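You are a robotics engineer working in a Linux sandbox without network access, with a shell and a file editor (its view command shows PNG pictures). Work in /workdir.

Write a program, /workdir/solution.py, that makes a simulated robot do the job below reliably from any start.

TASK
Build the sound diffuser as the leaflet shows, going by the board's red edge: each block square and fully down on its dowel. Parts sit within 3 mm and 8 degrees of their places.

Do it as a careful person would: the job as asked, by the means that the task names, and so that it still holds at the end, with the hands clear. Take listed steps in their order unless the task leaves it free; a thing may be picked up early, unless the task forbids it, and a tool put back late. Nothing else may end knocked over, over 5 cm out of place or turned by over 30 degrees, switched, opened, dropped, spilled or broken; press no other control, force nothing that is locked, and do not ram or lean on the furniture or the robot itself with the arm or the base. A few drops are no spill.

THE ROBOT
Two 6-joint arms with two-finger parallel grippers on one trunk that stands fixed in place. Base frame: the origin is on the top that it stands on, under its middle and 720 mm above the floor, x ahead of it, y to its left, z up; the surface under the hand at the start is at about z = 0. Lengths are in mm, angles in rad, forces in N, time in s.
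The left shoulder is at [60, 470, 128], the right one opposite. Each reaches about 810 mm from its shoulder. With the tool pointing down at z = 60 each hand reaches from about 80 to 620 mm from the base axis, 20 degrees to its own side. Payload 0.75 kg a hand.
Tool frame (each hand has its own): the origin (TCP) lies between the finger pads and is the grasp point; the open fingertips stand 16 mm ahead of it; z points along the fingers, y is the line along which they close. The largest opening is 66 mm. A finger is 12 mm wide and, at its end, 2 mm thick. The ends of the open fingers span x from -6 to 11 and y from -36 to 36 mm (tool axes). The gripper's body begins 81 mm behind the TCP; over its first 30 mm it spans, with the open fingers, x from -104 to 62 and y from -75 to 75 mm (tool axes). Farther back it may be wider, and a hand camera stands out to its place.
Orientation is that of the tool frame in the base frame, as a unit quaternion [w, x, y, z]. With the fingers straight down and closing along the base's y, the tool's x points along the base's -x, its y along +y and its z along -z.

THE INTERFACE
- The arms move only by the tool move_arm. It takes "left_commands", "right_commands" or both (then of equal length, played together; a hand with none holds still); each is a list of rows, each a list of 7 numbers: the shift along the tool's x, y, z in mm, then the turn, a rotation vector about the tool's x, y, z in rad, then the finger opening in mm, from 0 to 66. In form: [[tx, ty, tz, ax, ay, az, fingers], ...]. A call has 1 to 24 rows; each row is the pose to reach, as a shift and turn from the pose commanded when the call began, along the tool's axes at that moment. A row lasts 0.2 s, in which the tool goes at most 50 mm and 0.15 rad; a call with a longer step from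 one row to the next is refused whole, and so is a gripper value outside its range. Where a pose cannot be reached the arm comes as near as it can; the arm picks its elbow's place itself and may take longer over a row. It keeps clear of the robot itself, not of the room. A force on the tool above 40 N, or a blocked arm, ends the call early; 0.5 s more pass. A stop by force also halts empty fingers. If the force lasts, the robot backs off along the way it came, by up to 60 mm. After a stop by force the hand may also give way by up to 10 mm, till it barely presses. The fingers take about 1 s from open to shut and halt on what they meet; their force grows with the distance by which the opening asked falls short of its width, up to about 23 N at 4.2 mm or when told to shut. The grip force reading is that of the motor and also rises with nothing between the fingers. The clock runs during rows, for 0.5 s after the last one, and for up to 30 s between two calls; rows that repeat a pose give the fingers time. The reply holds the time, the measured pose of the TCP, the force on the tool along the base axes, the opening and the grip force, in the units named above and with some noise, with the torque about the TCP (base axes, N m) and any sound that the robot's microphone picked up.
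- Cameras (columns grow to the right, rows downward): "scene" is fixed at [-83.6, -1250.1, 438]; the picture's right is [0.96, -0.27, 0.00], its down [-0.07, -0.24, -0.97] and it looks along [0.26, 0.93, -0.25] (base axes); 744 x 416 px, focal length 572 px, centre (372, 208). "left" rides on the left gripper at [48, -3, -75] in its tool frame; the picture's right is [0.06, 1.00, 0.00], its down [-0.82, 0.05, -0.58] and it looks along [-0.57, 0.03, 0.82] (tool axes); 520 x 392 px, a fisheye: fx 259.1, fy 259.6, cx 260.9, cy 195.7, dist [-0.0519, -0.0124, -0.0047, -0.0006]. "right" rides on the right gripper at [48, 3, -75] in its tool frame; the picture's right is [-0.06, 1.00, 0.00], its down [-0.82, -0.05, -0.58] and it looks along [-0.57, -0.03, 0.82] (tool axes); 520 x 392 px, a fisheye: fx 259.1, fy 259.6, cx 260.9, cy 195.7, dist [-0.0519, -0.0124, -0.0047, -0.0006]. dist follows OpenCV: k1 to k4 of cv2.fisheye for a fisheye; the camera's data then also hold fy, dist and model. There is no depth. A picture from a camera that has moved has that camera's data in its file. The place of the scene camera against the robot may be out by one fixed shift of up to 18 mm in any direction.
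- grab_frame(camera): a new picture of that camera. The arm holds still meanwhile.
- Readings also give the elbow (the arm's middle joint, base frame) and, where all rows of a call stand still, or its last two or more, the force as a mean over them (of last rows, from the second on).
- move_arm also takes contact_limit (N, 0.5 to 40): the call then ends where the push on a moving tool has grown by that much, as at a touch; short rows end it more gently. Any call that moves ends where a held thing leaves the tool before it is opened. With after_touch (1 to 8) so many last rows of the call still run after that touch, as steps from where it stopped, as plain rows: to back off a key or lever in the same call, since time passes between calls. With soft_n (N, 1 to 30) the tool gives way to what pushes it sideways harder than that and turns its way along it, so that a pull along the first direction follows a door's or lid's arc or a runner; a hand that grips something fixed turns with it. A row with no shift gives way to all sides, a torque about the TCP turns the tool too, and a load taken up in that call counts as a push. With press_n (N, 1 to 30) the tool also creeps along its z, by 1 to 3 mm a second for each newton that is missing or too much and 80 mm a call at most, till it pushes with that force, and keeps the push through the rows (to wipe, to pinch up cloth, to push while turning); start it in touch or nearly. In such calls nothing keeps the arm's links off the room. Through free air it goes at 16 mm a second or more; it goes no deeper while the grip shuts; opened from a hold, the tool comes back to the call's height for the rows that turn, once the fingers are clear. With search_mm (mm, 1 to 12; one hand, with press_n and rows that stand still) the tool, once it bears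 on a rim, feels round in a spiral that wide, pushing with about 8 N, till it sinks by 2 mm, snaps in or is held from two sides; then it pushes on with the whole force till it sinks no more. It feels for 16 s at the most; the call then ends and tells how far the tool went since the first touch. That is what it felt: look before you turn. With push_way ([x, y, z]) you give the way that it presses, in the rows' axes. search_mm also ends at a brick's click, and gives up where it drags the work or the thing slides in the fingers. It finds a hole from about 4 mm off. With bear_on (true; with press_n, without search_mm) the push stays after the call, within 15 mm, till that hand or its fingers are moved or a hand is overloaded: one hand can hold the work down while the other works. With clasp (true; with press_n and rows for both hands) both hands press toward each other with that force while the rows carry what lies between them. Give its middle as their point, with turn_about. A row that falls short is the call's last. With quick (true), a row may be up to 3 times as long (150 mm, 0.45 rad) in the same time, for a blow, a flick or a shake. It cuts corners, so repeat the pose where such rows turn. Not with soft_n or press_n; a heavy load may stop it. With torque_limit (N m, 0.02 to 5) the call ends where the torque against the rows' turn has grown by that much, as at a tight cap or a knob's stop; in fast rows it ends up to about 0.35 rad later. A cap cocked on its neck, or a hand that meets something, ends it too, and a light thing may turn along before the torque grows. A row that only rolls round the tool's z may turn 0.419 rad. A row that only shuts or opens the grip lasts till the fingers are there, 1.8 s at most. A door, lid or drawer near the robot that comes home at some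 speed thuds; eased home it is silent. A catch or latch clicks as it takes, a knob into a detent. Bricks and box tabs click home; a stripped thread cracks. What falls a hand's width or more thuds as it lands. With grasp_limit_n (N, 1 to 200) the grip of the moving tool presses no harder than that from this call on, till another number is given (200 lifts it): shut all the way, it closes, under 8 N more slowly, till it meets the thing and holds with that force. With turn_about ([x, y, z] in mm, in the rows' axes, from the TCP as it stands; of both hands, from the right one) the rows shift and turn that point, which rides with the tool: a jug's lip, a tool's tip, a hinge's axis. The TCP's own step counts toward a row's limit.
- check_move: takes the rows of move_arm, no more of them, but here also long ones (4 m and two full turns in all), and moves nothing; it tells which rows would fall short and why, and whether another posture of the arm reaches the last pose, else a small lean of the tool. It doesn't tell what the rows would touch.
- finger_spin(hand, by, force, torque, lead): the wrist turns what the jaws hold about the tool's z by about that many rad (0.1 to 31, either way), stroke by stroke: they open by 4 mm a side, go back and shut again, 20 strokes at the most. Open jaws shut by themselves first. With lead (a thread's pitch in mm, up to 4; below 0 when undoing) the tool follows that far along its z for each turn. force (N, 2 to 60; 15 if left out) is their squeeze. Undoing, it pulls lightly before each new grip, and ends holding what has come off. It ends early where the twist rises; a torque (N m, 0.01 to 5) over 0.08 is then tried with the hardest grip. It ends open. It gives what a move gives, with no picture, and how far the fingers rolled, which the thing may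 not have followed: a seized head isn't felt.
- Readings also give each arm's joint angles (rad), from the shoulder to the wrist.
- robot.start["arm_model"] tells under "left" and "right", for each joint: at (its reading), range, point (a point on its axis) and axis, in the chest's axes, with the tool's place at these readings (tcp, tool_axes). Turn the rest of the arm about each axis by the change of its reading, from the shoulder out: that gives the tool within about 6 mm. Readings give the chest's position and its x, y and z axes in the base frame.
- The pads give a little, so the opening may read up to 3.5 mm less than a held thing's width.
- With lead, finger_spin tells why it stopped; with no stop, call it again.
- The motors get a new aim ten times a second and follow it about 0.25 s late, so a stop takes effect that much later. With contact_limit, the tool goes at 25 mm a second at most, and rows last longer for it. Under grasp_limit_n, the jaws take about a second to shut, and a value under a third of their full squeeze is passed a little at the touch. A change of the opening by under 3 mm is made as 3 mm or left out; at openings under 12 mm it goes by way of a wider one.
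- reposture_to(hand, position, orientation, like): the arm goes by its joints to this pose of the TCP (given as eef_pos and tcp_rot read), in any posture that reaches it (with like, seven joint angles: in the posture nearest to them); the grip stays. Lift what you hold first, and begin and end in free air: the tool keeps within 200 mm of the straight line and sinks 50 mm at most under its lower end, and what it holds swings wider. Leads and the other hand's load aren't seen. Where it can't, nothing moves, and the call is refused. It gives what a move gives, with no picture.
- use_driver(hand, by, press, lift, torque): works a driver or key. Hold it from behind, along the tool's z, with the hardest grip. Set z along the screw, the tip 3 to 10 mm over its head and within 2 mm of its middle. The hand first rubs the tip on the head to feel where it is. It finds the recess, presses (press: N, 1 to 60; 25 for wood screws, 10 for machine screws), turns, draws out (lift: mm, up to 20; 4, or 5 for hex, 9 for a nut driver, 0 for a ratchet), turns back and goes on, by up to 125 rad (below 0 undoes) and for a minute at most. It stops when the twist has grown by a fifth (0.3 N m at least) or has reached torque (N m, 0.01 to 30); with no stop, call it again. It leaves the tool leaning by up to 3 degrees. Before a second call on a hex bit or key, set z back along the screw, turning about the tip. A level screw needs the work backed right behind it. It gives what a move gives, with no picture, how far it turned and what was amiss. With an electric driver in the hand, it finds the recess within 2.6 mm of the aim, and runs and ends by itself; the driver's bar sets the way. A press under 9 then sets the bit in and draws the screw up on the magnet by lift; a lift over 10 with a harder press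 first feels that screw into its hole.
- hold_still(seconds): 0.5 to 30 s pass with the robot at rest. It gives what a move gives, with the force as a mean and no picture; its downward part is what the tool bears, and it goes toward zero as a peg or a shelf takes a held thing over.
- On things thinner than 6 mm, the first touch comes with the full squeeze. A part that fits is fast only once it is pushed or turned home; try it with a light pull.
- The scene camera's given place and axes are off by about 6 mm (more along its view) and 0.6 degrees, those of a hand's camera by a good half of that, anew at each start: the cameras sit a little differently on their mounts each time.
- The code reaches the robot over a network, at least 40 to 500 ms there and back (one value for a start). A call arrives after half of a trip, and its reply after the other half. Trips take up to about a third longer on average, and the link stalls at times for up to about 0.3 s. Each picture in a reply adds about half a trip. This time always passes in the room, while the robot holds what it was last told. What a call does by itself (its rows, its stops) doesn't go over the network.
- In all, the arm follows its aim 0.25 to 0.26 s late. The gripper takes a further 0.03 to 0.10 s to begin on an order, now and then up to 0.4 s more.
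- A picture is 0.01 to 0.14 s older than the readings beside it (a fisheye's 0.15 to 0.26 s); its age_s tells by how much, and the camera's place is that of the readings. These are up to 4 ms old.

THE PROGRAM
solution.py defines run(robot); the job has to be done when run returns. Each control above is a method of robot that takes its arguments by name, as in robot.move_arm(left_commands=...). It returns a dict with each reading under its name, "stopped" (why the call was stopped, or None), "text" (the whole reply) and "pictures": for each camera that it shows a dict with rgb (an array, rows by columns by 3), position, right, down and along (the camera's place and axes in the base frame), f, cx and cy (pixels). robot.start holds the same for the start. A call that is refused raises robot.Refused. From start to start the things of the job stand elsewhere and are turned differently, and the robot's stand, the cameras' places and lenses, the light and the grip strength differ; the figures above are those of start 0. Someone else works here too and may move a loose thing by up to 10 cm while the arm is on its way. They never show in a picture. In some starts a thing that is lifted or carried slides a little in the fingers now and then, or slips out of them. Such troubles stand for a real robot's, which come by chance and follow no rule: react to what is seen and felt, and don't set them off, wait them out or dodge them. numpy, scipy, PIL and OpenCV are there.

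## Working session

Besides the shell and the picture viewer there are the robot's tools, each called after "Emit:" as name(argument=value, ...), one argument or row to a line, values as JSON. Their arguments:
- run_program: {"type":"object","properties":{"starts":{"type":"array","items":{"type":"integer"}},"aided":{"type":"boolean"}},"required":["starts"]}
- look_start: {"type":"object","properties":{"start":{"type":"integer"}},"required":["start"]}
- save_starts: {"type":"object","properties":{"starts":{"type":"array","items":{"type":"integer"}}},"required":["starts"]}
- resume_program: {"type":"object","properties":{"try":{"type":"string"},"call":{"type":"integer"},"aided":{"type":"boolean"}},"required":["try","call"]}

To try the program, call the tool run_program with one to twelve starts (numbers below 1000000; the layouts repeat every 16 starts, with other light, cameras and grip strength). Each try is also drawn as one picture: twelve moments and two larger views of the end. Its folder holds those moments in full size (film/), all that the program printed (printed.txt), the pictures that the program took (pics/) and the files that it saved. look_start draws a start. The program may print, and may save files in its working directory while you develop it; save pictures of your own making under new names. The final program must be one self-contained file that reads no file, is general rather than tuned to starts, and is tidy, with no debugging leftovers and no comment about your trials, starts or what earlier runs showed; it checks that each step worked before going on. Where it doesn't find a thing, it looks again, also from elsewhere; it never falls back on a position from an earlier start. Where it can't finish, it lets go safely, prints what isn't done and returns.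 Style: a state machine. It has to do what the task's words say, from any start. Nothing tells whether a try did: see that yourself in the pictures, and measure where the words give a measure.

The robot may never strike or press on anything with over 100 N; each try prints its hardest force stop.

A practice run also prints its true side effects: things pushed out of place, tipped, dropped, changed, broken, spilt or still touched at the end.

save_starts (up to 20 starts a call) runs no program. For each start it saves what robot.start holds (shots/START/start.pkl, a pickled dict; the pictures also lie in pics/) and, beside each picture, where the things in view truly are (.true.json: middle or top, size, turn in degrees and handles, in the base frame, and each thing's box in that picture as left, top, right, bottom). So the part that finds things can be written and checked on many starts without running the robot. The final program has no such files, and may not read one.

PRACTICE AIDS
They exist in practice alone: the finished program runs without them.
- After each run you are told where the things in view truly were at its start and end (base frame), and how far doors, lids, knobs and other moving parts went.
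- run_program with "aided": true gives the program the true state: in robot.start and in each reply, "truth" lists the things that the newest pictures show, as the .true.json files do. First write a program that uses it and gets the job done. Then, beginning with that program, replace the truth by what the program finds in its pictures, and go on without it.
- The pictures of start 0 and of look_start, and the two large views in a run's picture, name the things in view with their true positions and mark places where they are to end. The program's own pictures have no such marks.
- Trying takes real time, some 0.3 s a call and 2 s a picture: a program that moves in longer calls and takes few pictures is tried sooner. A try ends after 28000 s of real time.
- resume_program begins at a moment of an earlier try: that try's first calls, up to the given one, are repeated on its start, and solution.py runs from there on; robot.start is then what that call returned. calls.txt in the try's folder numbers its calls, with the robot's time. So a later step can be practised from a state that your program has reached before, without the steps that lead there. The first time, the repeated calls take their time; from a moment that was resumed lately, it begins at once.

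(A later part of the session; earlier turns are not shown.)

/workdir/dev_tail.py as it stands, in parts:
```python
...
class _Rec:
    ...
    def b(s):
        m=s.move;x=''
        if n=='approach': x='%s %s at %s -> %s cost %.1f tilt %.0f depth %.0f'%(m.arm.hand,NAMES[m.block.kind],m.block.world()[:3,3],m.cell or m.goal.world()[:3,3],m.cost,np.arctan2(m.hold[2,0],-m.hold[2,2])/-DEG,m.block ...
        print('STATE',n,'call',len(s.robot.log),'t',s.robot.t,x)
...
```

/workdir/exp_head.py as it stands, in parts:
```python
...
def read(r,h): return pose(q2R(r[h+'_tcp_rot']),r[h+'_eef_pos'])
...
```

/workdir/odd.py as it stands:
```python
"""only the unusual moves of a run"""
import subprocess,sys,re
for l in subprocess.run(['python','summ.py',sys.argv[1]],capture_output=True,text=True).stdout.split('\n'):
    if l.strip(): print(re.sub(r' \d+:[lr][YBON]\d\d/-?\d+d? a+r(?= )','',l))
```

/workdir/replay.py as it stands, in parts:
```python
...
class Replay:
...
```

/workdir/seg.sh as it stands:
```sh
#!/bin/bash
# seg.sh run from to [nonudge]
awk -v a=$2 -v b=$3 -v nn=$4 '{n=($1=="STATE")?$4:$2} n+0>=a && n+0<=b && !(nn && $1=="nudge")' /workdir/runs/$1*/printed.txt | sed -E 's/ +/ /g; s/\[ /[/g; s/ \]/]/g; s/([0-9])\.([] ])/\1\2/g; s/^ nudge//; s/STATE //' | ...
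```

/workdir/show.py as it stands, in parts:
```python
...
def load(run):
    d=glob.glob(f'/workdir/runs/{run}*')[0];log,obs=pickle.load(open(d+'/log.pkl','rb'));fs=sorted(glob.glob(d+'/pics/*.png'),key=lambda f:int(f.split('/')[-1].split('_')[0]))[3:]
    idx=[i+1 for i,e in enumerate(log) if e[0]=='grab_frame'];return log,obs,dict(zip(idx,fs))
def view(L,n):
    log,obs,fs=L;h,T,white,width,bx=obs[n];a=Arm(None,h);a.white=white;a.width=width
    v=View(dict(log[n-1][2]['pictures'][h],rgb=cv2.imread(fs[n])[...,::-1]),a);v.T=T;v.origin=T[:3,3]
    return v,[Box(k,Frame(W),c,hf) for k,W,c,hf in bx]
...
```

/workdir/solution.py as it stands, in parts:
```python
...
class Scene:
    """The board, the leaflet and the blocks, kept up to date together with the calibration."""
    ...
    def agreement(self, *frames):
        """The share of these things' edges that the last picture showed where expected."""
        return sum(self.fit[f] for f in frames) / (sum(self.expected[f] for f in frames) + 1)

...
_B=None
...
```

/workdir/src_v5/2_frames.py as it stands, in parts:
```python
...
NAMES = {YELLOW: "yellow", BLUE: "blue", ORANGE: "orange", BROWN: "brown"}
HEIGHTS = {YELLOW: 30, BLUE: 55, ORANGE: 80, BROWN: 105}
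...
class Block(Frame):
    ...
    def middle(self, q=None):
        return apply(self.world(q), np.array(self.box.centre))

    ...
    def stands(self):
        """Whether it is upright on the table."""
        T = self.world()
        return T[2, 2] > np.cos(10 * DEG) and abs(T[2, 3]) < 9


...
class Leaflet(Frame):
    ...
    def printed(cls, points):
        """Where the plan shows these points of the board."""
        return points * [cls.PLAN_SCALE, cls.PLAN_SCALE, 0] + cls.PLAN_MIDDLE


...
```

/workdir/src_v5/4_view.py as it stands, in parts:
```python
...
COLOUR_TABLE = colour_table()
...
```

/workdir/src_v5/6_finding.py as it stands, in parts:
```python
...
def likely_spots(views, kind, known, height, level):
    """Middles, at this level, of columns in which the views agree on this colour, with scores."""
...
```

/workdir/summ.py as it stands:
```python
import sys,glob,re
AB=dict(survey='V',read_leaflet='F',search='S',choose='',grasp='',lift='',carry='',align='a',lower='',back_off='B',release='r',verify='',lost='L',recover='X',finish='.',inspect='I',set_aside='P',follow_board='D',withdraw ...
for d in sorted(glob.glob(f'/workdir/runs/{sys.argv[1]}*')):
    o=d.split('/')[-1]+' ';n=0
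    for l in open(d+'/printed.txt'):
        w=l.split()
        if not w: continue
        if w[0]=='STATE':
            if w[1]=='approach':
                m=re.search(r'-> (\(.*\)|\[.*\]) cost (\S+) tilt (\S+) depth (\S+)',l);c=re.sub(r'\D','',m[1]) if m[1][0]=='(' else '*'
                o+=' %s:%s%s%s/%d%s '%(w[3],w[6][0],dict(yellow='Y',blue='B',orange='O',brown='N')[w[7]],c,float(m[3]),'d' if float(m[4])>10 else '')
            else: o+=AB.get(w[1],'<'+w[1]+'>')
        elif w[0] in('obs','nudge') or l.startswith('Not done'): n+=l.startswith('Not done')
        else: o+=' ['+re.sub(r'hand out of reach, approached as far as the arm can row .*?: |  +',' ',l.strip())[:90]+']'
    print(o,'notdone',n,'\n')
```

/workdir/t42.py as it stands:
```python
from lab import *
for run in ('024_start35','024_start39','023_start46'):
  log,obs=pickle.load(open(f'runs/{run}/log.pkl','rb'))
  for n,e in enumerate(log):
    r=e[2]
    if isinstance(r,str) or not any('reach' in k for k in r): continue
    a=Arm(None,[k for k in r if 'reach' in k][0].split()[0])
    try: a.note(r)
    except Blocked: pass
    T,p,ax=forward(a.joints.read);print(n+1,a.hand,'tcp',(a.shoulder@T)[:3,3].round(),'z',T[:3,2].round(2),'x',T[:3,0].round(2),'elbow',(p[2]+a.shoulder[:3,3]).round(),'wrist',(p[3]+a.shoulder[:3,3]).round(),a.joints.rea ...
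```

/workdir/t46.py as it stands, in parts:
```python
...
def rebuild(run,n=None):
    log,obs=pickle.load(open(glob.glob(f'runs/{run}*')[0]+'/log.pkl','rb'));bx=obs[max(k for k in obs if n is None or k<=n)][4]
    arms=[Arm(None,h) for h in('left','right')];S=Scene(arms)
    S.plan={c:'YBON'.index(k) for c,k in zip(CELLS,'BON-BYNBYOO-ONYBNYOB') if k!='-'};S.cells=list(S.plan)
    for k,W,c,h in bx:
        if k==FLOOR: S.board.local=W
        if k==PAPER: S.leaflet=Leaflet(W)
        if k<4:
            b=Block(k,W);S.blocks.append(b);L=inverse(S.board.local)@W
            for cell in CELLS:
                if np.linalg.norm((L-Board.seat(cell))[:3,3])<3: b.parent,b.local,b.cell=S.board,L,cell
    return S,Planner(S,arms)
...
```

Emit:
run_program(
  starts=[48,49,50,54,60,61],
  aided=true,
)

```text
start 48: the program ran to its end; ended at 1648 s after 931 calls; force stops 0; side effects: none; picture: runs/027_start48/film.png
truly, at the start (base frame, mm): diffuser block middle [92.0, 223.0, 15.0], turned 155.0 degrees; diffuser block middle [47.0, -174.0, 15.0], turned -54.0 degrees; diffuser block middle [220.0, -293.0, 15.0], turned 136.0 degrees; diffuser block middle [221.0, 256.0, 15.0], turned 32.0 degrees; diffuser block middle [345.0, -176.0, 28.0], turned -82.0 degrees; diffuser block middle [408.0, 158.0, 28.0], turned -105.0 degrees; diffuser block middle [306.0, 201.0, 28.0], turned 64.0 degrees; diffuser block middle [135.0, -143.0, 28.0], turned -36.0 degrees; diffuser block middle [187.0, -411.0, 28.0], turned 110.0 degrees; diffuser block middle [197.0, 54.0, 40.0], turned -23.0 degrees; diffuser block middle [346.0, 320.0, 40.0], turned -69.0 degrees; diffuser block middle [515.0, 268.0, 40.0], turned -60.0 degrees; diffuser block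 middle [310.0, -254.0, 40.0], turned 78.0 degrees; diffuser block middle [502.0, 175.0, 40.0], turned -107.0 degrees; diffuser block middle [495.0, -363.0, 53.0], turned -134.0 degrees; diffuser block middle [368.0, -285.0, 53.0], turned -3.0 degrees
truly, at the end (base frame, mm): diffuser block middle [328.0, -40.0, 33.0], turned -90.0 degrees; diffuser block middle [368.0, -80.0, 33.0], turned -180.0 degrees; diffuser block middle [328.0, 80.0, 33.0], turned 0.0 degrees; diffuser block middle [408.0, -80.0, 46.0], turned -91.0 degrees; diffuser block middle [288.0, 80.0, 46.0], turned 180.0 degrees; diffuser block middle [408.0, 80.0, 46.0], turned -179.0 degrees; diffuser block middle [288.0, -80.0, 46.0], turned -90.0 degrees; diffuser block middle [328.0, 0.0, 46.0], turned -1.0 degrees; diffuser block middle [408.0, -40.0, 58.0], turned 180.0 degrees; diffuser block middle [368.0, 0.0, 58.0], turned -90.0 degrees; diffuser block middle [368.0, 80.0, 58.0], turned 0.0 degrees; diffuser block middle [328.0, -80.0, 58.0], turned -90.0 degrees; diffuser block middle [288.0, 40.0, 58.0], turned -90.0 degrees; diffuser block middle [408.0, 40.0, 71.0], turned 91.0 degrees; diffuser block middle [368.0, -40.0, 71.0], turned 179.0 degrees; diffuser block middle [328.0, 40.0, 71.0], turned -90.0 degrees

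start 49: the program ran to its end; ended at 1605 s after 956 calls; force stops 0; side effects: none; picture: runs/027_start49/film.png
truly, at the start (base frame, mm): diffuser block middle [278.0, 321.0, 15.0], turned -55.0 degrees; diffuser block middle [265.0, -170.0, 15.0], turned -25.0 degrees; diffuser block middle [238.0, -323.0, 15.0], turned 64.0 degrees; diffuser block middle [184.0, 191.0, 15.0], turned 87.0 degrees; diffuser block middle [391.0, -176.0, 28.0], turned 99.0 degrees; diffuser block middle [325.0, 235.0, 28.0], turned 18.0 degrees; diffuser block middle [155.0, 74.0, 28.0], turned 119.0 degrees; diffuser block middle [158.0, -200.0, 28.0], turned -99.0 degrees; diffuser block middle [403.0, -367.0, 28.0], turned -36.0 degrees; diffuser block middle [293.0, 175.0, 40.0], turned -90.0 degrees; diffuser block middle [342.0, 408.0, 40.0], turned -97.0 degrees; diffuser block middle [572.0, 284.0, 40.0], turned 99.0 degrees; diffuser block middle [321.0, -250.0, 40.0], turned -77.0 degrees; diffuser block middle [430.0, 180.0, 40.0], turned -3.0 degrees; diffuser block middle [315.0, -320.0, 53.0], turned -169.0 degrees; diffuser block middle [446.0, -255.0, 53.0], turned -93.0 degrees
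truly, at the end (base frame, mm): diffuser block middle [328.0, 80.0, 33.0], turned -90.0 degrees; diffuser block middle [328.0, -40.0, 33.0], turned 0.0 degrees; diffuser block middle [368.0, -80.0, 33.0], turned 0.0 degrees; diffuser block middle [408.0, 0.0, 33.0], turned 0.0 degrees; diffuser block middle [328.0, 0.0, 46.0], turned 179.0 degrees; diffuser block middle [288.0, 80.0, 46.0], turned -179.0 degrees; diffuser block middle [408.0, 80.0, 46.0], turned -90.0 degrees; diffuser block middle [408.0, -80.0, 46.0], turned 180.0 degrees; diffuser block middle [288.0, -80.0, 46.0], turned 0.0 degrees; diffuser block middle [368.0, 80.0, 58.0], turned 0.0 degrees; diffuser block middle [288.0, 40.0, 58.0], turned 180.0 degrees; diffuser block middle [408.0, -40.0, 58.0], turned -90.0 degrees; diffuser block middle [328.0, -80.0, 58.0], turned 90.0 degrees; diffuser block middle [368.0, 0.0, 58.0], turned -90.0 degrees; diffuser block middle [368.0, -40.0, 71.0], turned 0.0 degrees; diffuser block middle [408.0, 40.0, 71.0], turned 0.0 degrees

start 50: the program ran to its end; ended at 1396 s after 705 calls; force stops 0; side effects: none; picture: runs/027_start50/film.png
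truly, at the start (base frame, mm): diffuser block middle [117.0, 173.0, 15.0], turned 137.0 degrees; diffuser block middle [71.0, -227.0, 15.0], turned -12.0 degrees; diffuser block middle [348.0, -442.0, 15.0], turned -125.0 degrees; diffuser block middle [265.0, 247.0, 15.0], turned 16.0 degrees; diffuser block middle [320.0, -221.0, 28.0], turned -71.0 degrees; diffuser block middle [354.0, 190.0, 28.0], turned -74.0 degrees; diffuser block middle [118.0, -10.0, 28.0], turned -59.0 degrees; diffuser block middle [163.0, -192.0, 28.0], turned -117.0 degrees; diffuser block middle [427.0, -412.0, 28.0], turned 47.0 degrees; diffuser block middle [349.0, 115.0, 40.0], turned 86.0 degrees; diffuser block middle [371.0, 264.0, 40.0], turned -87.0 degrees; diffuser block middle [607.0, 330.0, 40.0], turned 63.0 degrees; diffuser block middle [309.0, -294.0, 40.0], turned -66.0 degrees; diffuser block middle [464.0, 118.0, 40.0], turned 169.0 degrees; diffuser block middle [504.0, -365.0, 53.0], turned 116.0 degrees; diffuser block middle [496.0, -202.0, 53.0], turned -101.0 degrees
truly, at the end (base frame, mm): diffuser block middle [328.0, 30.0, 33.0], turned -180.0 degrees; diffuser block middle [408.0, -50.0, 33.0], turned 179.0 degrees; diffuser block middle [368.0, -130.0, 33.0], turned 0.0 degrees; diffuser block middle [328.0, -90.0, 33.0], turned -90.0 degrees; diffuser block middle [408.0, 30.0, 46.0], turned 0.0 degrees; diffuser block middle [288.0, 30.0, 46.0], turned -180.0 degrees; diffuser block middle [328.0, -50.0, 46.0], turned -1.0 degrees; diffuser block middle [408.0, -130.0, 46.0], turned 180.0 degrees; diffuser block middle [288.0, -130.0, 46.0], turned 0.0 degrees; diffuser block middle [368.0, 30.0, 58.0], turned 180.0 degrees; diffuser block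 middle [108.0, -93.0, 19.0], turned 134.0 degrees; diffuser block middle [288.0, -10.0, 58.0], turned 0.0 degrees; diffuser block middle [328.0, -130.0, 58.0], turned 89.0 degrees; diffuser block middle [408.0, -90.0, 58.0], turned 89.0 degrees; diffuser block middle [504.0, -365.0, 53.0], turned 116.0 degrees; diffuser block middle [496.0, -202.0, 53.0], turned -101.0 degrees

start 54: the program ran to its end; ended at 1740 s after 861 calls; force stops 0; side effects: none; picture: runs/027_start54/film.png
truly, at the start (base frame, mm): diffuser block middle [180.0, 299.0, 15.0], turned -9.0 degrees; diffuser block middle [277.0, -100.0, 15.0], turned -178.0 degrees; diffuser block middle [265.0, -160.0, 15.0], turned -94.0 degrees; diffuser block middle [246.0, 279.0, 15.0], turned -114.0 degrees; diffuser block middle [203.0, 53.0, 28.0], turned -80.0 degrees; diffuser block middle [329.0, 354.0, 28.0], turned -93.0 degrees; diffuser block middle [113.0, 200.0, 28.0], turned -71.0 degrees; diffuser block middle [196.0, -95.0, 28.0], turned -61.0 degrees; diffuser block middle [312.0, -277.0, 28.0], turned 89.0 degrees; diffuser block middle [351.0, 263.0, 40.0], turned -99.0 degrees; diffuser block middle [391.0, 436.0, 40.0], turned -85.0 degrees; diffuser block middle [518.0, 419.0, 40.0], turned 103.0 degrees; diffuser block middle [367.0, -181.0, 40.0], turned -162.0 degrees; diffuser block middle [443.0, 260.0, 40.0], turned 26.0 degrees; diffuser block middle [422.0, -299.0, 53.0], turned 23.0 degrees; diffuser block middle [398.0, -116.0, 53.0], turned -108.0 degrees
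truly, at the end (base frame, mm): diffuser block middle [328.0, 180.0, 33.0], turned 0.0 degrees; diffuser block middle [328.0, 60.0, 33.0], turned -90.0 degrees; diffuser block middle [368.0, 20.0, 33.0], turned -90.0 degrees; diffuser block middle [408.0, 100.0, 33.0], turned -90.0 degrees; diffuser block middle [408.0, 180.0, 46.0], turned 0.0 degrees; diffuser block middle [328.0, 100.0, 46.0], turned 179.0 degrees; diffuser block middle [288.0, 180.0, 46.0], turned 0.0 degrees; diffuser block middle [408.0, 20.0, 46.0], turned 1.0 degrees; diffuser block middle [288.0, 20.0, 46.0], turned 90.0 degrees; diffuser block middle [288.0, 140.0, 58.0], turned -90.0 degrees; diffuser block middle [368.0, 180.0, 58.0], turned -89.0 degrees; diffuser block middle [408.0, 60.0, 58.0], turned -179.0 degrees; diffuser block middle [328.0, 20.0, 58.0], turned 90.0 degrees; diffuser block middle [368.0, 100.0, 58.0], turned 90.0 degrees; diffuser block middle [368.0, 60.0, 71.0], turned 1.0 degrees; diffuser block middle [288.0, 100.0, 71.0], turned -1.0 degrees

start 60: the program ran to its end; ended at 1396 s after 722 calls; force stops 0; side effects: none; picture: runs/027_start60/film.png
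truly, at the start (base frame, mm): diffuser block middle [185.0, 340.0, 15.0], turned -129.0 degrees; diffuser block middle [77.0, -151.0, 15.0], turned -2.0 degrees; diffuser block middle [196.0, -261.0, 15.0], turned 107.0 degrees; diffuser block middle [206.0, 260.0, 15.0], turned 64.0 degrees; diffuser block middle [204.0, -169.0, 28.0], turned -84.0 degrees; diffuser block middle [343.0, 235.0, 28.0], turned 3.0 degrees; diffuser block middle [199.0, 151.0, 28.0], turned 128.0 degrees; diffuser block middle [176.0, 17.0, 28.0], turned 24.0 degrees; diffuser block middle [351.0, -273.0, 28.0], turned -80.0 degrees; diffuser block middle [287.0, 159.0, 40.0], turned -83.0 degrees; diffuser block middle [308.0, 344.0, 40.0], turned -12.0 degrees; diffuser block middle [425.0, 299.0, 40.0], turned -156.0 degrees; diffuser block middle [414.0, -244.0, 40.0], turned -72.0 degrees; diffuser block middle [442.0, 184.0, 40.0], turned 47.0 degrees; diffuser block middle [602.0, -241.0, 53.0], turned -123.0 degrees; diffuser block middle [490.0, -194.0, 53.0], turned -106.0 degrees
truly, at the end (base frame, mm): diffuser block middle [368.0, -80.0, 33.0], turned -180.0 degrees; diffuser block middle [328.0, 80.0, 33.0], turned -90.0 degrees; diffuser block middle [288.0, -80.0, 46.0], turned -180.0 degrees; diffuser block middle [288.0, 80.0, 46.0], turned 89.0 degrees; diffuser block middle [408.0, 80.0, 46.0], turned 90.0 degrees; diffuser block middle [408.0, -80.0, 46.0], turned 90.0 degrees; diffuser block middle [368.0, 80.0, 58.0], turned 1.0 degrees; diffuser block middle [368.0, 0.0, 58.0], turned 179.0 degrees; diffuser block middle [328.0, -80.0, 58.0], turned -90.0 degrees; diffuser block middle [288.0, 40.0, 58.0], turned 0.0 degrees; diffuser block middle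 [641.0, -300.0, 19.0], turned -163.0 degrees; diffuser block middle [169.0, 3.0, 53.0], turned 135.0 degrees; diffuser block middle [107.0, -41.0, 53.0], turned -136.0 degrees; diffuser block middle [399.0, -161.0, 53.0], turned -30.0 degrees; trackball ball middle [305.0, 472.0, 24.0], turned 105.0 degrees; odds dish middle [305.0, 472.0, 9.0], turned 117.0 degrees

start 61: the program ran to its end; ended at 1905 s after 933 calls; force stops 0; side effects: none; picture: runs/027_start61/film.png
truly, at the start (base frame, mm): diffuser block middle [163.0, 334.0, 15.0], turned -99.0 degrees; diffuser block middle [249.0, -118.0, 15.0], turned 102.0 degrees; diffuser block middle [245.0, -308.0, 15.0], turned -158.0 degrees; diffuser block middle [281.0, 289.0, 15.0], turned -79.0 degrees; diffuser block middle [335.0, -86.0, 28.0], turned -155.0 degrees; diffuser block middle [304.0, 362.0, 28.0], turned -93.0 degrees; diffuser block middle [162.0, 258.0, 28.0], turned -82.0 degrees; diffuser block middle [201.0, 25.0, 28.0], turned -73.0 degrees; diffuser block middle [444.0, -278.0, 28.0], turned -25.0 degrees; diffuser block middle [199.0, 170.0, 40.0], turned -165.0 degrees; diffuser block middle [336.0, 445.0, 40.0], turned -56.0 degrees; diffuser block middle [419.0, 434.0, 40.0], turned -179.0 degrees; diffuser block middle [344.0, -152.0, 40.0], turned -86.0 degrees; diffuser block middle [356.0, 269.0, 40.0], turned 58.0 degrees; diffuser block middle [584.0, -203.0, 53.0], turned 169.0 degrees; diffuser block middle [533.0, -85.0, 53.0], turned 74.0 degrees
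truly, at the end (base frame, mm): diffuser block middle [408.0, 100.0, 33.0], turned 90.0 degrees; diffuser block middle [368.0, 20.0, 33.0], turned 180.0 degrees; diffuser block middle [328.0, 60.0, 33.0], turned 90.0 degrees; diffuser block middle [328.0, 180.0, 33.0], turned 1.0 degrees; diffuser block middle [288.0, 20.0, 46.0], turned 1.0 degrees; diffuser block middle [328.0, 100.0, 46.0], turned 180.0 degrees; diffuser block middle [288.0, 180.0, 46.0], turned 0.0 degrees; diffuser block middle [408.0, 180.0, 46.0], turned 0.0 degrees; diffuser block middle [408.0, 20.0, 46.0], turned 90.0 degrees; diffuser block middle [368.0, 100.0, 58.0], turned -89.0 degrees; diffuser block middle [408.0, 60.0, 58.0], turned 0.0 degrees; diffuser block middle [368.0, 180.0, 58.0], turned 180.0 degrees; diffuser block middle [328.0, 20.0, 58.0], turned -89.0 degrees; diffuser block middle [288.0, 140.0, 58.0], turned 91.0 degrees; diffuser block middle [408.0, 140.0, 71.0], turned -180.0 degrees; diffuser block middle [368.0, 60.0, 71.0], turned 90.0 degrees
```

```bash
cd /workdir && python odd.py 027
```

```text
027_start48 VF 99:rY13/0  [DROP [ 40. -165. 80.]]LS [RD 4 yellow [ 29. -177. 15.] z[ 0. -0. 1.]] 144:lY32/-12 S [RD 4 yellow [ 39. 176. 15.] z[0. 0. 1.]] 174:rB04/-12d aaBar 204:lB00/0d  [DROP [303. 196. 80.]]LS [RD 4 blue [342. 153. 19.] z[1. 0.3 0. ]] 228:lB*/90d ar 246:rB*/50 ar 331:rB*/-22 <slide>r 341:rB12/0d  [DROP [ 220. -384. 81.]]LS [FLIP] [RD 4 blue [ 250. -411. 19.] z[ 0.1 -1. 0. ]] 364:rB*/50 ar 458:rO33/10d  [DROP [187. 46. 75.]]LS [RD 4 orange [205. -8. 19.] z[-0.6 0.8 -0. ]] 483:rO*/55 ar 533:rO33/-12d  [FLIP] 536:rO*/-125d ar 555:lO*/50 ar 644:rN02/10d  [DROP [ 509. -350. 78.]]LS [RD 4 brown [ 594. -425. 19.] z[-0.6 0.8 -0. ]] 668:rN*/-35  [FLIP] 672:rN*/-90d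 ar 691:rN*/-50 ar 822:rN23/-12  [DROP [ 349. -261. 80.]]LS [RD 4 brown [ 297. -181. 19.] z[-0.6 0.8 -0. ]] 847:rN*/-90d ar 868:rN*/50 ar 887:rN23/-12 aaaarIW [END t 1648.4 calls 931 placed 18 cpu 139] [SEAT [0. 0. 0. 1.3]] notdone 0 
027_start49 VF 98:rY24/-12  [DROP [ 231. -331. 77.]]LS [RD 4 yellow [ 216. -307. 15.] z[-0. -0. 1.]] 146:lY32/-12 aBar 200:lB30/0d  [DROP [147. 66. 77.]]LS [FLIP] [RD 3 blue [209. 8. 19.] z[ 0.4 -0.9 -0. ]] 222:lB*/85d ar 240:lB*/50 ar 327:lB00/-12  [DROP [332. 223. 79.]]LS [RD 4 blue [316. 266. 19.] z[-0.3 0.9 0. ]] 351:lB*/55 ar 464:rO14/-12d  [DROP [ 312. -240. 79.]]LS [RD 4 orange [ 345. -194. 19.] z[0.6 0.8 0. ]] 488:rO*/90d ar 504:lO*/-55 ar 587:lO*/0d ar 648:rN02/10d  [DROP [ 453. -281. 79.]]LS [RD 4 brown [ 559. -308. 19.] z[-0.9 0.4 0. ]] 671:rN*/-95d ar 689:rN*/-50  [FLIP] 691:rN*/90d ar 708:rN*/50 ar 834:rN23/-12  [DROP [ 296. -347. 78.]]LS [FLIP] [RD 4 brown [ 228. -426. 19.] z[-0.6 -0.8 0. ]] 859:rN*/-95d ar 876:rN*/-50 ar 893:rN23/-12 aaaaBarIW [END t 1605.4 calls 956 placed 18 cpu 153] [SEAT [0. 0. 0. 1.]] notdone 0 
027_start50 VF 62:rY24/0 aBar 89:lY10/0 S [RD 4 yellow [ 33. 185. 15.] z[-0. 0. 1.]] 120:rY32/0  [DROP [ 80. -237. 80.]]LS [RD 4 yellow none] [RD 10 yellow none] [RD 17 yellow [ 43. -230. 15.] z[-0. -0. 1.]] 188:lY13/20 aaBar 239:rB04/-12d  [DROP [ 323. -219. 80.]]LS [RD 4 blue [ 326. -213. 19.] z[0.1 1. 0. ]] 263:rB*/70d ar 281:lB*/50 ar 367:lB00/-12d  [DROP [362. 180. 77.]]LS [RD 4 blue [440. 160. 19.] z[0.9 0.5 0. ]] 390:lO*/0d ar 408:lB*/90d ar 426:lB*/50 ar 528:lO01/10d  [DROP [370. 273. 75.]]LS [FLIP] [RD 4 orange [292. 282. 19.] z[-0.9 -0.5 -0. ]] 553:lO*/50 ar 597:rO22/10d  [!! 608 stopped stopped in row 5 (right hand): the held thing left the tool; the commanded ]XLS [RD 2 orange [ 130. -102. 19.] z[ 0.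 1. -0.]] 616:rO*/55 ar 666:rO22/10d  [FLIP] 669:rO*/-125d ar 687:rO*/55  [!! 689 right  joint 5 at its end (1 is at the shoulder); short by 3.0 mm and 0.087 rad)]X [!! 690 right  joint 5 at its end (1 is at the shoulder); short by 5.0 mm and 0.0 rad)]X [!! 691 right  joint 5 at its end (1 is at the shoulder); short by 6.0 mm and 0.0 rad)]X [!! 692 right  joint 5 at its end (1 is at the shoulder); short by 5.0 mm and 0.0 rad)]X [!! 693 right  joint 5 at its end (1 is at the shoulder); short by 6.0 mm and 0.0 rad)]X [!! 694 right  joint 5 at its end (1 is at the shoulder); short by 5.0 mm and 0.0 rad)]X [!! 695 right  joint 5 at its end (1 is at the shoulder); short by 5.0 mm and 0.0 rad)]X [!! 696 right  joint 5 at its end (1 is at the shoulder); short by 5.0 mm and 0.0 rad)]X [!! 697 right  joint 5 at its end (1 is at the shoulder); short by 5.0 mm and 0.0 rad)]X [!! 698 right  joint 5 at its end (1 is at the shoulder); short by 5.0 mm and 0.0 rad)]X [!! 699 right  joint 5 at its end (1 is at the shoulder); short by 5.0 mm and 0.0 rad)]X [!! 700 right  joint 5 at its end (1 is at the shoulder); short by 5.0 mm and 0.0 rad)]X [!! 701 right  joint 5 at its end (1 is at the shoulder); short by 5.0 mm and 0.0 rad)]X [!! 702 right  joint 5 at its end (1 is at the shoulder); short by 5.0 mm and 0.0 rad)]X [!! 703 right  joint 5 at its end (1 is at the shoulder); short by 5.0 mm and 0.0 rad)]X [Giving up: the arm keeps being stopped.]W [END t 1395.4 calls 705 placed 13 cpu 140] [SEAT [0.7 0.2 0.1 1.6]] notdone 5 
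027_start54 VF 96:rY24/10  [DROP [ 279. -105. 76.]]LS [RD 4 yellow [ 272. -111. 19.] z[0.4 0.9 0. ]] 120:lY*/-40 ar 197:lB00/-12d  [DROP [122. 202. 78.]]LS [RD 4 blue [159. 203. 28.] z[-0. -0. 1.]] 265:rB04/0d S [RD 4 blue [ 290. -192. 28.] z[ 0. -0. 1.]] 299:lB34/10d  [DROP [ 195. -101. 70.]]LS [FLIP] [RD 4 blue [ 115. -147. 19.] z[-0.7 -0.7 -0. ]] 325:rB*/55 ar 428:lO33/10d  [DROP [515. 434. 77.]]LS [FLIP] [RD 4 orange [414. 397. 19.] z[-0.9 -0.5 0. ]] 452:lO*/-50 ar 564:lN23/0  [DROP [429. 356. 75.]]LS [RD 4 brown [481. 453. 19.] z[0.3 0.9 0. ]] 588:lN*/50 ar 607:lN11/10d aaBaaar 644:rN*/10d ar 742:rN*/0d ar 760:lN23/0  [DROP [169. -8. 74.]]LS [FLIP] [RD 2 brown [ 167. -110. 19.] z[ 0. -1. 0.]] 780:rN*/-90d ar 799:rN*/55 ar 818:lN23/10 aaaarIW [END t 1739.6 calls 861 placed 18 cpu 130] [SEAT [0. 0. 0. 1.3]] notdone 0 
027_start60 VF 101:lY32/10  [DROP [206. 257. 76.]]LS [RD 4 yellow [229. 266. 19.] z[ 1. -0.1 -0. ]] 125:lY*/100d S [RD 4 yellow none] [RD 10 yellow [229. 265. 19.] z[-1. 0.1 0. ]] 149:lY*/55 ar 169:lY10/0 S [FLIP] [RD 3 yellow [146. 94. 19.] z[-1. -0. -0.]] 178:lY*/-35 ar 218:lN*/0d ar 281:lB00/0d  [DROP [353. 237. 77.]]LS [RD 4 blue [341. 232. 28.] z[-0. -0. 1.]] 370:rB34/0d  [DROP [ 349. -277. 76.]]LS [FLIP] [RD 4 blue [ 307. -224. 19.] z[-0.9 0.4 -0. ]] 394:rB*/50 ar 495:rO14/10d  [DROP [ 405. -254. 77.]]LS [FLIP] [RD 4 orange [ 435. -334. 19.] z[ 0.6 -0.8 -0. ]] 519:rO*/45 ar 536:rO14/0d aaaBar 599:lO*/0d ar 648:rN02/10d  [DROP [ 508. -177. 77.]]LS [RD 4 brown none] [FLIP] [RD 4 brown [ 646. -303. 19.] z[ 0.3 -1. -0. ]] 671:rN*/-40  [FLIP] 675:rN*/120d ar 695:lN*/50 ar [Giving up: the next block cannot be brought to its place.]W [END t 1395.9 calls 722 placed 14 cpu 149] [SEAT [0.6 0.2 0.2 1. ]] notdone 4 
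027_start61 VF 101:rY13/-12  [DROP [ 239. -308. 78.]]LS [RD 4 yellow [ 230. -318. 15.] z[ 0. -0. 1.]] 192:rB04/0d  [DROP [ 437. -280. 75.]]LS [RD 4 blue [ 376. -254. 19.] z[-0.9 0.4 -0. ]] 216:rB*/-90d ar 233:rB*/50 ar 298:lB12/0d aaBar 330:lB34/10d  [DROP [185. -76. 77.]]LS [RD 4 blue [ 85. -30. 19.] z[-1. -0.2 -0. ]] 356:lB*/-105d ar 375:lB*/50 ar 478:lO01/0d  [DROP [343. 267. 76.]]LS [RD 4 orange [281. 273. 19.] z[-0.9 -0.4 -0. ]] 501:lO*/55 ar 546:rO14/10d aaaBar 579:lO33/-12d aBaaaar 623:lN23/0  [DROP [417. 349. 81.]]LS [RD 4 brown [389. 455. 19.] z[-0.6 0.8 0. ]] 646:lN*/50 ar 665:lN11/10d aaaaBar 753:rN*/20d ar 808:rN*/10d ar 825:lN31/10d  [DROP [164. -14. 78.]]LS [FLIP] [RD 2 brown [ 147. -107. 19.] z[-0.1 -1. 0. ]] 845:rN*/-115d ar 864:lN*/50 ar 888:lN31/10d aaaarIW [END t 1904.6 calls 933 placed 18 cpu 125] [SEAT [0. 0. 0. 1.2]] notdone 0 
```

```bash
cd /workdir && sed -i "s/^for run in .*/for run in sys.argv[1:]:/" t42.py; python t42.py 027_start50 | head -3; python t42.py 023_start35 | head -1; python - <<'E'
import pickle
s=pickle.load(open('/workdir/shots/0/start.pkl','rb'))
m=s['arm_model']['right']
print([j['range'] for j in (m['joints'] if 'joints' in m else m)])
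E
./seg.sh 027_start60 648 722 1 | cut -c1-130; python show.py 027_start50 r 136 138 140 142
```

```text
689 right tcp [130. -81. 263.] z [-0.18 -0.34 -0.92] x [-0.32 -0.87  0.38] elbow [ 100. -297.  377.] wrist [166. -13. 448.] [1.34 0.42 0.91 0.12 2.19 0.19]
690 right tcp [130. -79. 264.] z [-0.18 -0.34 -0.92] x [-0.32 -0.87  0.38] elbow [ 101. -295.  376.] wrist [166. -12. 448.] [1.34 0.43 0.9  0.13 2.19 0.19]
691 right tcp [129. -77. 261.] z [-0.19 -0.34 -0.92] x [-0.32 -0.87  0.38] elbow [ 101. -293.  374.] wrist [167.  -9. 445.] [1.34 0.44 0.89 0.13 2.19 0.2 ]
256 right tcp [115. -93. 270.] z [-0.33 -0.33 -0.88] x [-0.25 -0.87  0.42] elbow [ 104. -310.  385.] wrist [181. -27. 447.] [1.3  0.38 0.99 0.29 2.19 0.18]
 obs 648 all 0.93 board 0.92 block 0.97/67 seating [0.1 0.2 0.3 0.6] bd [350.6 -1.8 0.3]
choose call 648 t 1242.7 
approach call 648 t 1242.7 right brown at [494 -196 -0] -> (0, 2) cost 1.2 tilt 10 depth 15
 obs 650 all 0.90 board 0.94 block 0.97/71 at [493.6 -195.8 -0] bd [350.7 -1.9 0.3]
 obs 652 all 0.88 board 0.93 block 0.91/99 at [493.7 -195.6 -0] bd [350.7 -1.9 0.3]
grasp call 652 t 1249.2 
lift call 655 t 1255.0 
 obs 657 all 0.82 board 0.88 block 0.78/88 inhand [-0.7 0.4 -1.1 0.3 0.2 -0.1] err [201.9 -192.9 11.3 -0.3 0 -16] bd [350.7 -1.9 0
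lost call 661 t 1264.9 
choose call 663 t 1269.1 
search call 663 t 1269.1 
choose call 671 t 1285.0 
approach call 671 t 1285.0 right brown at [656.7 -211.8 19] -> [170 40 0] cost 6.2 tilt -40 depth 8
 obs 673 all 0.88 board 0.00 block 0.85/74 at [656.9 -211.6 19] bd [350.7 -1.8 0.3]
 obs 675 all 0.92 board 0.00 block 0.92/107 at [656.8 -211.6 19] bd [350.7 -1.8 0.3]
choose call 675 t 1298.0 
approach call 675 t 1298.0 right brown at [554.8 -186.5 19] -> [147.1 62.9 19] cost 11.8 tilt 120 depth 96
 obs 677 all 0.93 board 0.00 block 0.90/95 at [554.6 -186.8 19] bd [350.7 -1.8 0.3]
 obs 679 all 0.92 board 0.00 block 0.91/107 at [554.9 -186.5 19] bd [350.7 -1.8 0.3]
grasp call 679 t 1305.8 
lift call 682 t 1311.8 
 obs 684 all 0.86 board 0.00 block 0.86/77 inhand [-0.5 0.4 -0.8 -0.2 -0.2 -0.3] err [407.5 -249.1 27.5 -0.8 -0.9 -148.8] bd [350.
carry call 684 t 1313.7 
align call 686 t 1324.1 
 obs 687 all 0.82 board 0.00 block 0.77/77 inhand [-0.3 0.3 -0.9 -0.2 -0.3 -0.3] err [-0.8 0.3 29.7 0 0.2 -0.2] bd [350.7 -1.8 0.3
lower call 691 t 1329.5 
release call 693 t 1332.3 
choose call 695 t 1336.4 
approach call 695 t 1336.4 left brown at [147.7 63.6 19] -> [170 0 0] cost 5.7 tilt 50 depth 9
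 obs 700 all 0.83 board 0.64 block 0.94/97 at [147.3 63.7 19] bd [350.6 -1.9 0.3]
 obs 702 all 0.84 board 0.62 block 0.91/121 at [147.1 63.7 19] bd [350.6 -1.9 0.3]
grasp call 702 t 1355.8 
lift call 705 t 1361.7 
 obs 707 all 0.88 board 0.62 block 0.98/100 inhand [-0.1 0 0.3 0.7 0.4 -0.8] err [-22.7 62.1 51.9 1.3 -97.9 -68.3] bd [350.6 -1.9 
carry call 707 t 1363.6 
align call 709 t 1374.1 
 obs 710 all 0.95 board 0.91 block 0.97/99 inhand [0.1 0.1 0.4 0.8 0.4 -0.9] err [-1.7 2.1 25.9 0.6 0.4 -0.1] bd [350.7 -1.8 0.3]
lower call 716 t 1381.7 
release call 718 t 1384.7 
choose call 720 t 1388.3 
withdraw call 720 t 1388.3 Traceback (most recent call last):
  File "<stdin>", line 4, in <module>
TypeError: string indices must be integers, not 'str'
```

View /workdir/v/a.png

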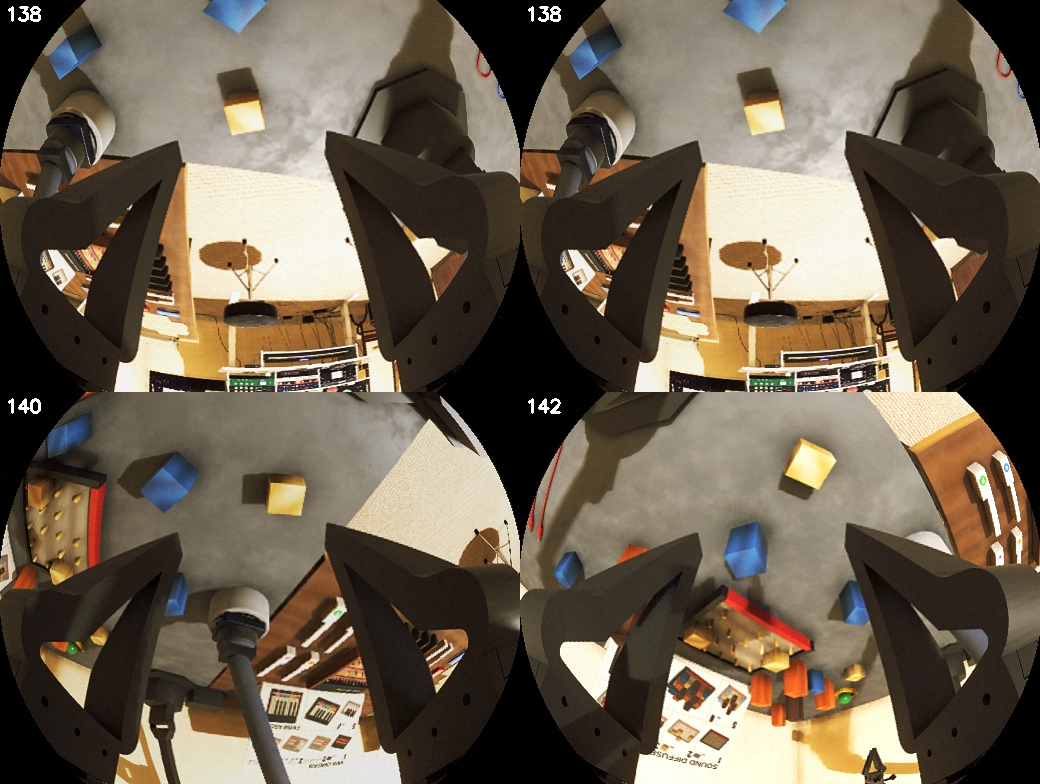

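```bash
cd /workdir && cat src/3_palette.py; cat train.py; python - <<'E'
from show import *
L=load('027_start50')
for n,(x,y) in ((138,(245,120)),(140,(286,102)),(142,(290,72))):
    v,bx=view(L,n)
    for d in((0,0),(-8,-6),(8,6),(-8,6),(8,-6)):
        at=(y+d[1],x+d[0]);print(v.raw[at],v.rgb[at].round(),COLOUR_TABLE[v.index[at]])
E
python show.py 027_start50 c 138 140 142 144
```

```text
# ---------------------------------------------------------------- pictures

# How each kind of surface looks, from deep shade to glare.
SWATCHES = {
    YELLOW: "23190d 422e18 64411f 624f29 754e24 754e27 835d24 7d6431 8d814e b29743 b09949 c1b46c "
            "d6d68d e0ef86 f4f7b2 eefbbe f3ffc6 dfffe5",
    BLUE: "161519 202527 2b3332 283139 25375b 2d3b52 405789 36559c 4668ad 4576cf 5894e1 86b4e5",
    ORANGE: "341a10 441f0f 5d2812 943d1d 924526 ba4f21 b76525 d16729 feae3f ffab5b ffd85c ffcb8c",
    BROWN: "1f1511 251a18 291b15 2d1e18 31201a 35231b 483127 503529 613f30 594138 624437 6e4634",
    RED: "4a1713 c8372c ac483e 9b5a55 d2493c d3aab3",
    FLOOR: "110904 272113 271f16 775f40 706053 9c856c 9b8772 a58e75 b19a83 c8b19d ccb49e d2bca6",
    GREY: "120e0d 201c1a 25221c 26251e 313024 503f13 454331 4c4847 524e4c 86343b 565355 5b585a "
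          "615f64 605f66 686871 7c8090 82879b 9fa7c2",
}
from lab import *
from scipy.optimize import minimize
from scipy.cluster.vq import kmeans2
import textwrap
rng=np.random.default_rng(0)
def train(A,counts=(12,12,12,12,6,12,18),N=7000):
    A=A.copy();A[:,3]=LOOKS_LIKE[A[:,3].astype(int)]
    A=np.r_[A,np.c_[rng.uniform(225,255,(len(A)//200,1))*[.95,1,1.06],np.full(len(A)//200,GREY)]]
    A=np.concatenate([A[rng.choice(np.flatnonzero(A[:,3]==k),N*(2 if k==GREY else 1))] for k in range(7)])
    dim=(A[:,:3].max(1)<215)&(A[:,:3].max(1)>60)&(rng.random(len(A))<.35);A[dim,:3]*=rng.uniform(.4,1,(dim.sum(),1))
    X=colour_features(np.clip(A[:,:3]*np.exp(rng.normal(0,.012,(len(A),3))+rng.normal(-.03,.08,(len(A),1))),0,255)).astype(float);y=A[:,3].astype(int)
    M=np.array([[1,14,0],[1,-14,11],[1,0,-11.]]);Mi=np.linalg.inv(M)
    S0=np.concatenate([kmeans2(X[y==k],n,minit='++',seed=1)[0] for k,n in enumerate(counts)]);c=np.repeat(np.arange(7),counts);own=(y[:,None]==c)
    def f(s):
        S=s.reshape(-1,3);z=2*X@S.T-(S*S).sum(1);z-=z.max(1,keepdims=True);p=np.exp(z);p/=p.sum(1,keepdims=True);t=(p*own).sum(1)
        g=-(p*own-p*t[:,None])/(t+.03)[:,None];f.t=t;f.p=p;L=S@Mi;ex=L-np.clip(L,np.log(12),np.log(267))
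        return -np.log(t+.03).sum()+6*((S-S0)**2).sum()+3e4*(ex**2).sum(),(2*g.T@X-2*g.sum(0)[:,None]*S+12*(S-S0)+6e4*ex@Mi.T).ravel()
    r=minimize(f,S0.ravel(),jac=True,method='L-BFGS-B',options=dict(maxiter=200))
    print(np.array([[f.p[y==k][:,c==j].sum(1).mean() for j in range(7)] for k in range(7)]))
    rgb=np.clip(np.round(np.exp(r.x.reshape(-1,3)@Mi)-12),0,255).astype(int);t='\n\n# ---------------------------------------------------------------- pictures\n\n# How each kind of surface looks, from deep shade to glare.\nSWATCHES = {\n'
    for k,n in enumerate('YELLOW BLUE ORANGE BROWN RED FLOOR GREY'.split()):
        w=['%02x%02x%02x'%tuple(a) for a in sorted(rgb[c==k].tolist(),key=sum)];L=[' '.join(w[i:i+12]) for i in range(0,len(w),12)]
        t+=f'    {n}: "'+(' "\n'+' '*(6+len(n))+'"').join(L)+'",\n'
    open('src/3_palette.py','w').write(t+'}\n')
def base():
    D=pickle.load(open('lab1.pkl','rb'));C=pickle.load(open('cal3.pkl','rb'));A=[]
    for (s,h),d in D.items():
        if s in C: w=white_of([v for v in C[s][0] if v.arm.hand==h])
        else:
            st,log=pickle.load(open(f'runs/004_start{s}/log.pkl','rb'));w=white_of([View(e[3]['pictures'][h],Arm(None,h)) for e in log if e[0]=='pic' and e[1]==h][:14])
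        A.append(d/np.r_[w,1])
    A=np.concatenate(A);np.save('lab1.npy',A);return A
if __name__=='__main__': train(np.concatenate([np.load(f) for f in sys.argv[1:]]),(18,12,12,12,6,12,18))
[247 244 214] [224. 239. 245.] [0.23 0.   0.   0.   0.   0.   0.77]
[245 234 186] [222. 229. 213.] [0.79 0.   0.   0.   0.   0.15 0.06]
[245 243 216] [222. 238. 248.] [0.23 0.   0.   0.   0.   0.   0.77]
[240 219 134] [217. 214. 154.] [0.93 0.   0.   0.   0.   0.07 0.  ]
[246 240 209] [223. 235. 240.] [0.6  0.   0.   0.   0.   0.   0.39]
[230 217 164] [208. 212. 188.] [0.9 0.  0.  0.  0.  0.1 0. ]
[221 189  88] [200. 185. 101.] [1. 0. 0. 0. 0. 0. 0.]
[229 210 136] [207. 205. 156.] [0.99 0.   0.   0.   0.   0.01 0.  ]
[227 207 134] [206. 202. 154.] [0.77 0.   0.   0.   0.   0.23 0.  ]
[229 223 187] [207. 218. 214.] [0.2  0.   0.   0.   0.   0.04 0.76]
[254 251 207] [230. 246. 237.] [0.9  0.   0.   0.   0.   0.01 0.09]
[253 250 213] [229. 245. 244.] [0.65 0.   0.   0.   0.   0.01 0.35]
[255 241 160] [231. 236. 183.] [1. 0. 0. 0. 0. 0. 0.]
[253 242 178] [229. 237. 204.] [0.92 0.   0.   0.   0.   0.08 0.  ]
[255 236 151] [231. 231. 173.] [0.99 0.   0.   0.   0.   0.01 0.  ]
```

View /workdir/v/a.png

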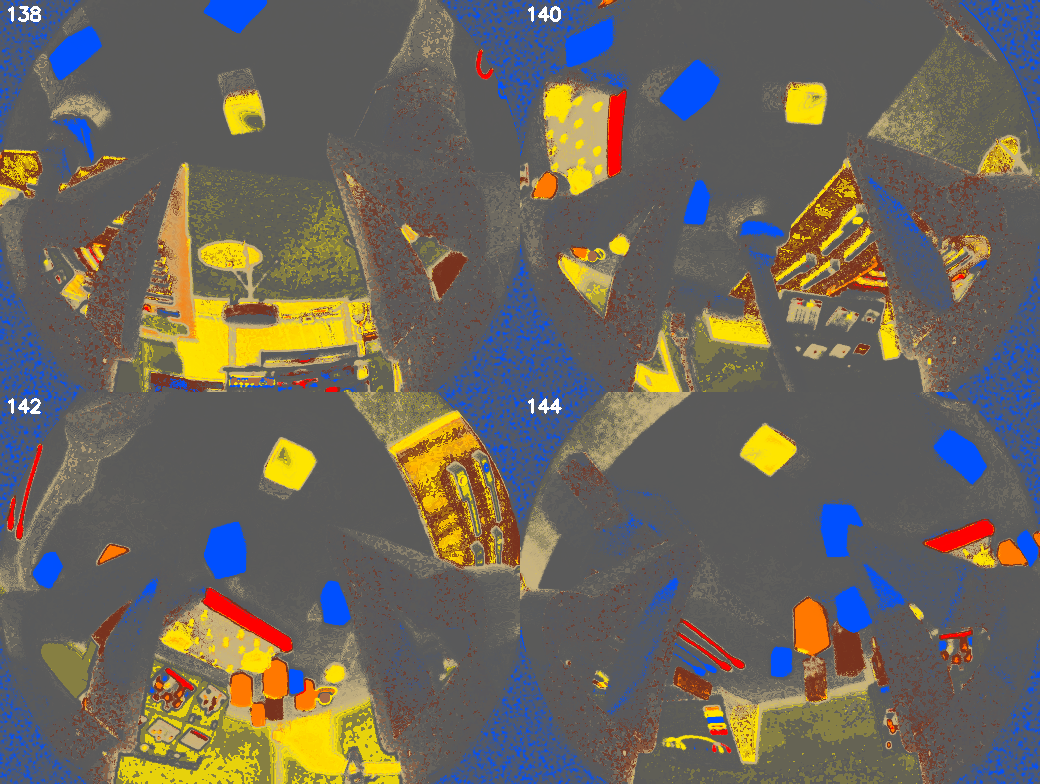

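```bash
cd /workdir && cat > t50.py <<'E'
from t46 import *
from show import load,view
import re
def cases(run):
    d=glob.glob(f'runs/{run}*')[0];n0=None
    for l in open(d+'/printed.txt'):
        if l.startswith('STATE search'): n0=int(l.split()[3]);seen=set();k=None
        if l.startswith(('RD','REDISC')):
            w=l.split();k=k or int(w[1])
            if w[3]!='none': yield n0,k,{v:k for k,v in NAMES.items()}[w[2]],np.array(list(map(float,re.findall(r'-?\d+\.\d*',l)))) 
def setup(run,L,n0,k):
    ns=sorted(n for n in L[1] if n>n0)[:k];S,P=rebuild(run,ns[-1]);return S,[view(L,n)[0] for n in ns]
if __name__=='__main__':
  for run in sys.argv[1:]:
    L=load(run)
    for n0,k,kind,truth in cases(run):
        S,V=setup(run,L,n0,k);S.blocks=[b for b in S.blocks if b.cell or (b.stands() and np.linalg.norm(b.middle()-truth[:3])>15)]
        spots=sorted([s for level in range(19,150,25) for s in likely_spots(V,kind,S.blocks,30,level)],reverse=True)
        ok=[np.linalg.norm(np.array(s[1])-truth[:3])<15+HEIGHTS[kind]/3 for s in spots]
        r=ok.index(True) if any(ok) else -1
        print(run,n0,NAMES[kind],'rank',r,'of',len(spots),'%.2f'%spots[r][0] if spots else '',[('%.2f'%s[0],*map(int,s[1])) for s,o in zip(spots,ok) if not o][:2])
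E
export OMP_NUM_THREADS=1; python t50.py 027_start48 027_start49 027_start50 > /tmp/o1 & python t50.py 027_start54 027_start60 027_start61 > /tmp/o2; wait; cat /tmp/o1 /tmp/o2 | cut -c10- | tr -d "',"
```

```text
48 114 yellow rank 0 of 2 0.86 [(0.71 30 -180 44)]
48 147 yellow rank 0 of 16 0.78 [(0.75 270 495 144) (0.74 365 505 144)]
48 220 blue rank 0 of 3 0.94 [(0.72 340 165 69)]
48 356 blue rank 0 of 3 0.94 [(0.63 240 -410 69)]
48 474 orange rank 0 of 3 0.88 [(0.66 200 10 69)]
48 660 brown rank 0 of 8 0.87 [(0.83 420 -580 69) (0.80 425 -560 94)]
48 838 brown rank 0 of 21 0.90 [(0.84 385 -580 69) (0.79 380 -540 94)]
49 115 yellow rank 0 of 7 0.88 [(0.75 -40 -180 69) (0.73 215 -310 44)]
49 216 blue rank 0 of 3 0.92 [(0.66 210 20 69)]
49 343 blue rank 0 of 3 0.94 [(0.62 315 260 69)]
49 480 orange rank 0 of 12 0.93 [(0.67 340 -200 69) (0.67 685 -175 19)]
49 663 brown rank 0 of 13 0.91 [(0.81 395 -580 69) (0.81 540 -310 69)]
49 851 brown rank 0 of 16 0.88 [(0.75 380 -580 69) (0.72 415 -580 94)]
50 94 yellow rank 0 of 3 0.84 [(0.72 35 185 44) (0.61 290 440 144)]
50 136 yellow rank 0 of 4 0.80 [(0.66 45 -230 44) (0.54 -40 125 69)]
50 255 blue rank 0 of 9 0.94 [(0.70 320 -210 69) (0.57 685 -145 44)]
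50 382 blue rank 0 of 5 0.94 [(0.74 425 165 69) (0.53 65 405 19)]
50 545 orange rank 0 of 3 0.93 [(0.72 305 290 69)]
50 612 orange rank 0 of 3 0.82 [(0.59 145 -85 69)]
54 112 yellow rank 0 of 4 0.80 [(0.73 270 -110 44) (0.53 605 105 94)]
54 213 blue rank 0 of 3 0.92 [(0.76 155 205 69)]
54 270 blue rank 0 of 3 0.93 [(0.74 290 -200 69)]
54 315 blue rank 0 of 3 0.93 [(0.61 125 -145 69)]
54 444 orange rank 0 of 3 0.93 [(0.64 430 405 69)]
54 580 brown rank 0 of 9 0.92 [(0.67 75 340 94) (0.67 25 350 69)]
54 776 brown rank 0 of 6 0.79 [(0.64 40 -300 144) (0.61 185 -65 69)]
60 117 yellow rank 0 of 91 0.78 [(0.65 230 270 44) (0.64 275 560 94)]
60 128 yellow rank 0 of 95 0.79 [(0.77 370 525 119) (0.77 340 480 144)]
60 172 yellow rank 0 of 10 0.78 [(0.72 145 95 44) (0.60 -25 -145 144)]
60 297 blue rank 0 of 3 0.94 [(0.74 340 235 69)]
60 386 blue rank 0 of 6 0.94 [(0.64 310 -235 69) (0.63 420 -565 19)]
60 511 orange rank 0 of 3 0.94 [(0.73 430 -325 69)]
60 663 brown rank 3 of 18 0.88 [(0.90 630 -205 19) (0.89 575 -190 19)]
61 117 yellow rank 0 of 4 0.83 [(0.69 230 -315 44) (0.55 10 -130 94)]
61 208 blue rank 0 of 3 0.94 [(0.64 380 -260 69)]
61 346 blue rank 0 of 3 0.92 [(0.63 95 -40 69)]
61 493 orange rank 0 of 3 0.94 [(0.73 290 280 69)]
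61 638 brown rank 0 of 11 0.91 [(0.69 65 325 94) (0.69 20 340 69)]
61 841 brown rank 0 of 10 0.76 [(0.68 35 -310 144) (0.64 0 130 94)]
```

```bash
cd /workdir && cat > t51.py <<'E'
import replay as R,sys,types,glob,numpy as np
# replays a dev run (with its own drop hack) but with the present src
run,until=sys.argv[1],int(sys.argv[2])
src=''.join(open(f).read() for f in sorted(glob.glob('/workdir/src/*.py')));tail=open(glob.glob(f'runs/{run}*')[0]+'/solution.py').read().split('STATE_NAMES=')[1]
m=types.ModuleType('sol');sys.modules['sol']=m;exec(compile(src+'STATE_NAMES='+tail,'sol','exec'),m.__dict__)
su=m.sureness
def s(v,b,o):
    r=su(v,b,o)
    if len(m._B.robot.log)>70: print('@ sure %.2f'%r,b.middle(),b.local[:3,2])
    return r
m.sureness=s
hr=m.Scene.has_room_for
def h(S,b):
    r=hr(S,b)
    if len(m._B.robot.log)>70: print('@ room',r,S.fit[b],S.expected[b],b.middle(),b.local[:3,2],'all %.2f'%S.agreement(*S.expected))
    return r
m.Scene.has_room_for=h
import os;os.environ['LOGNAME_']='/tmp/log.pkl'
try: m.run(R.Replay(run,until))
except R.Stop as e: print('@',e)
E
python t51.py 027_start50 145 | grep -E '^(@|RD)' | tail -22
```

```text
@ diverged at 88
```

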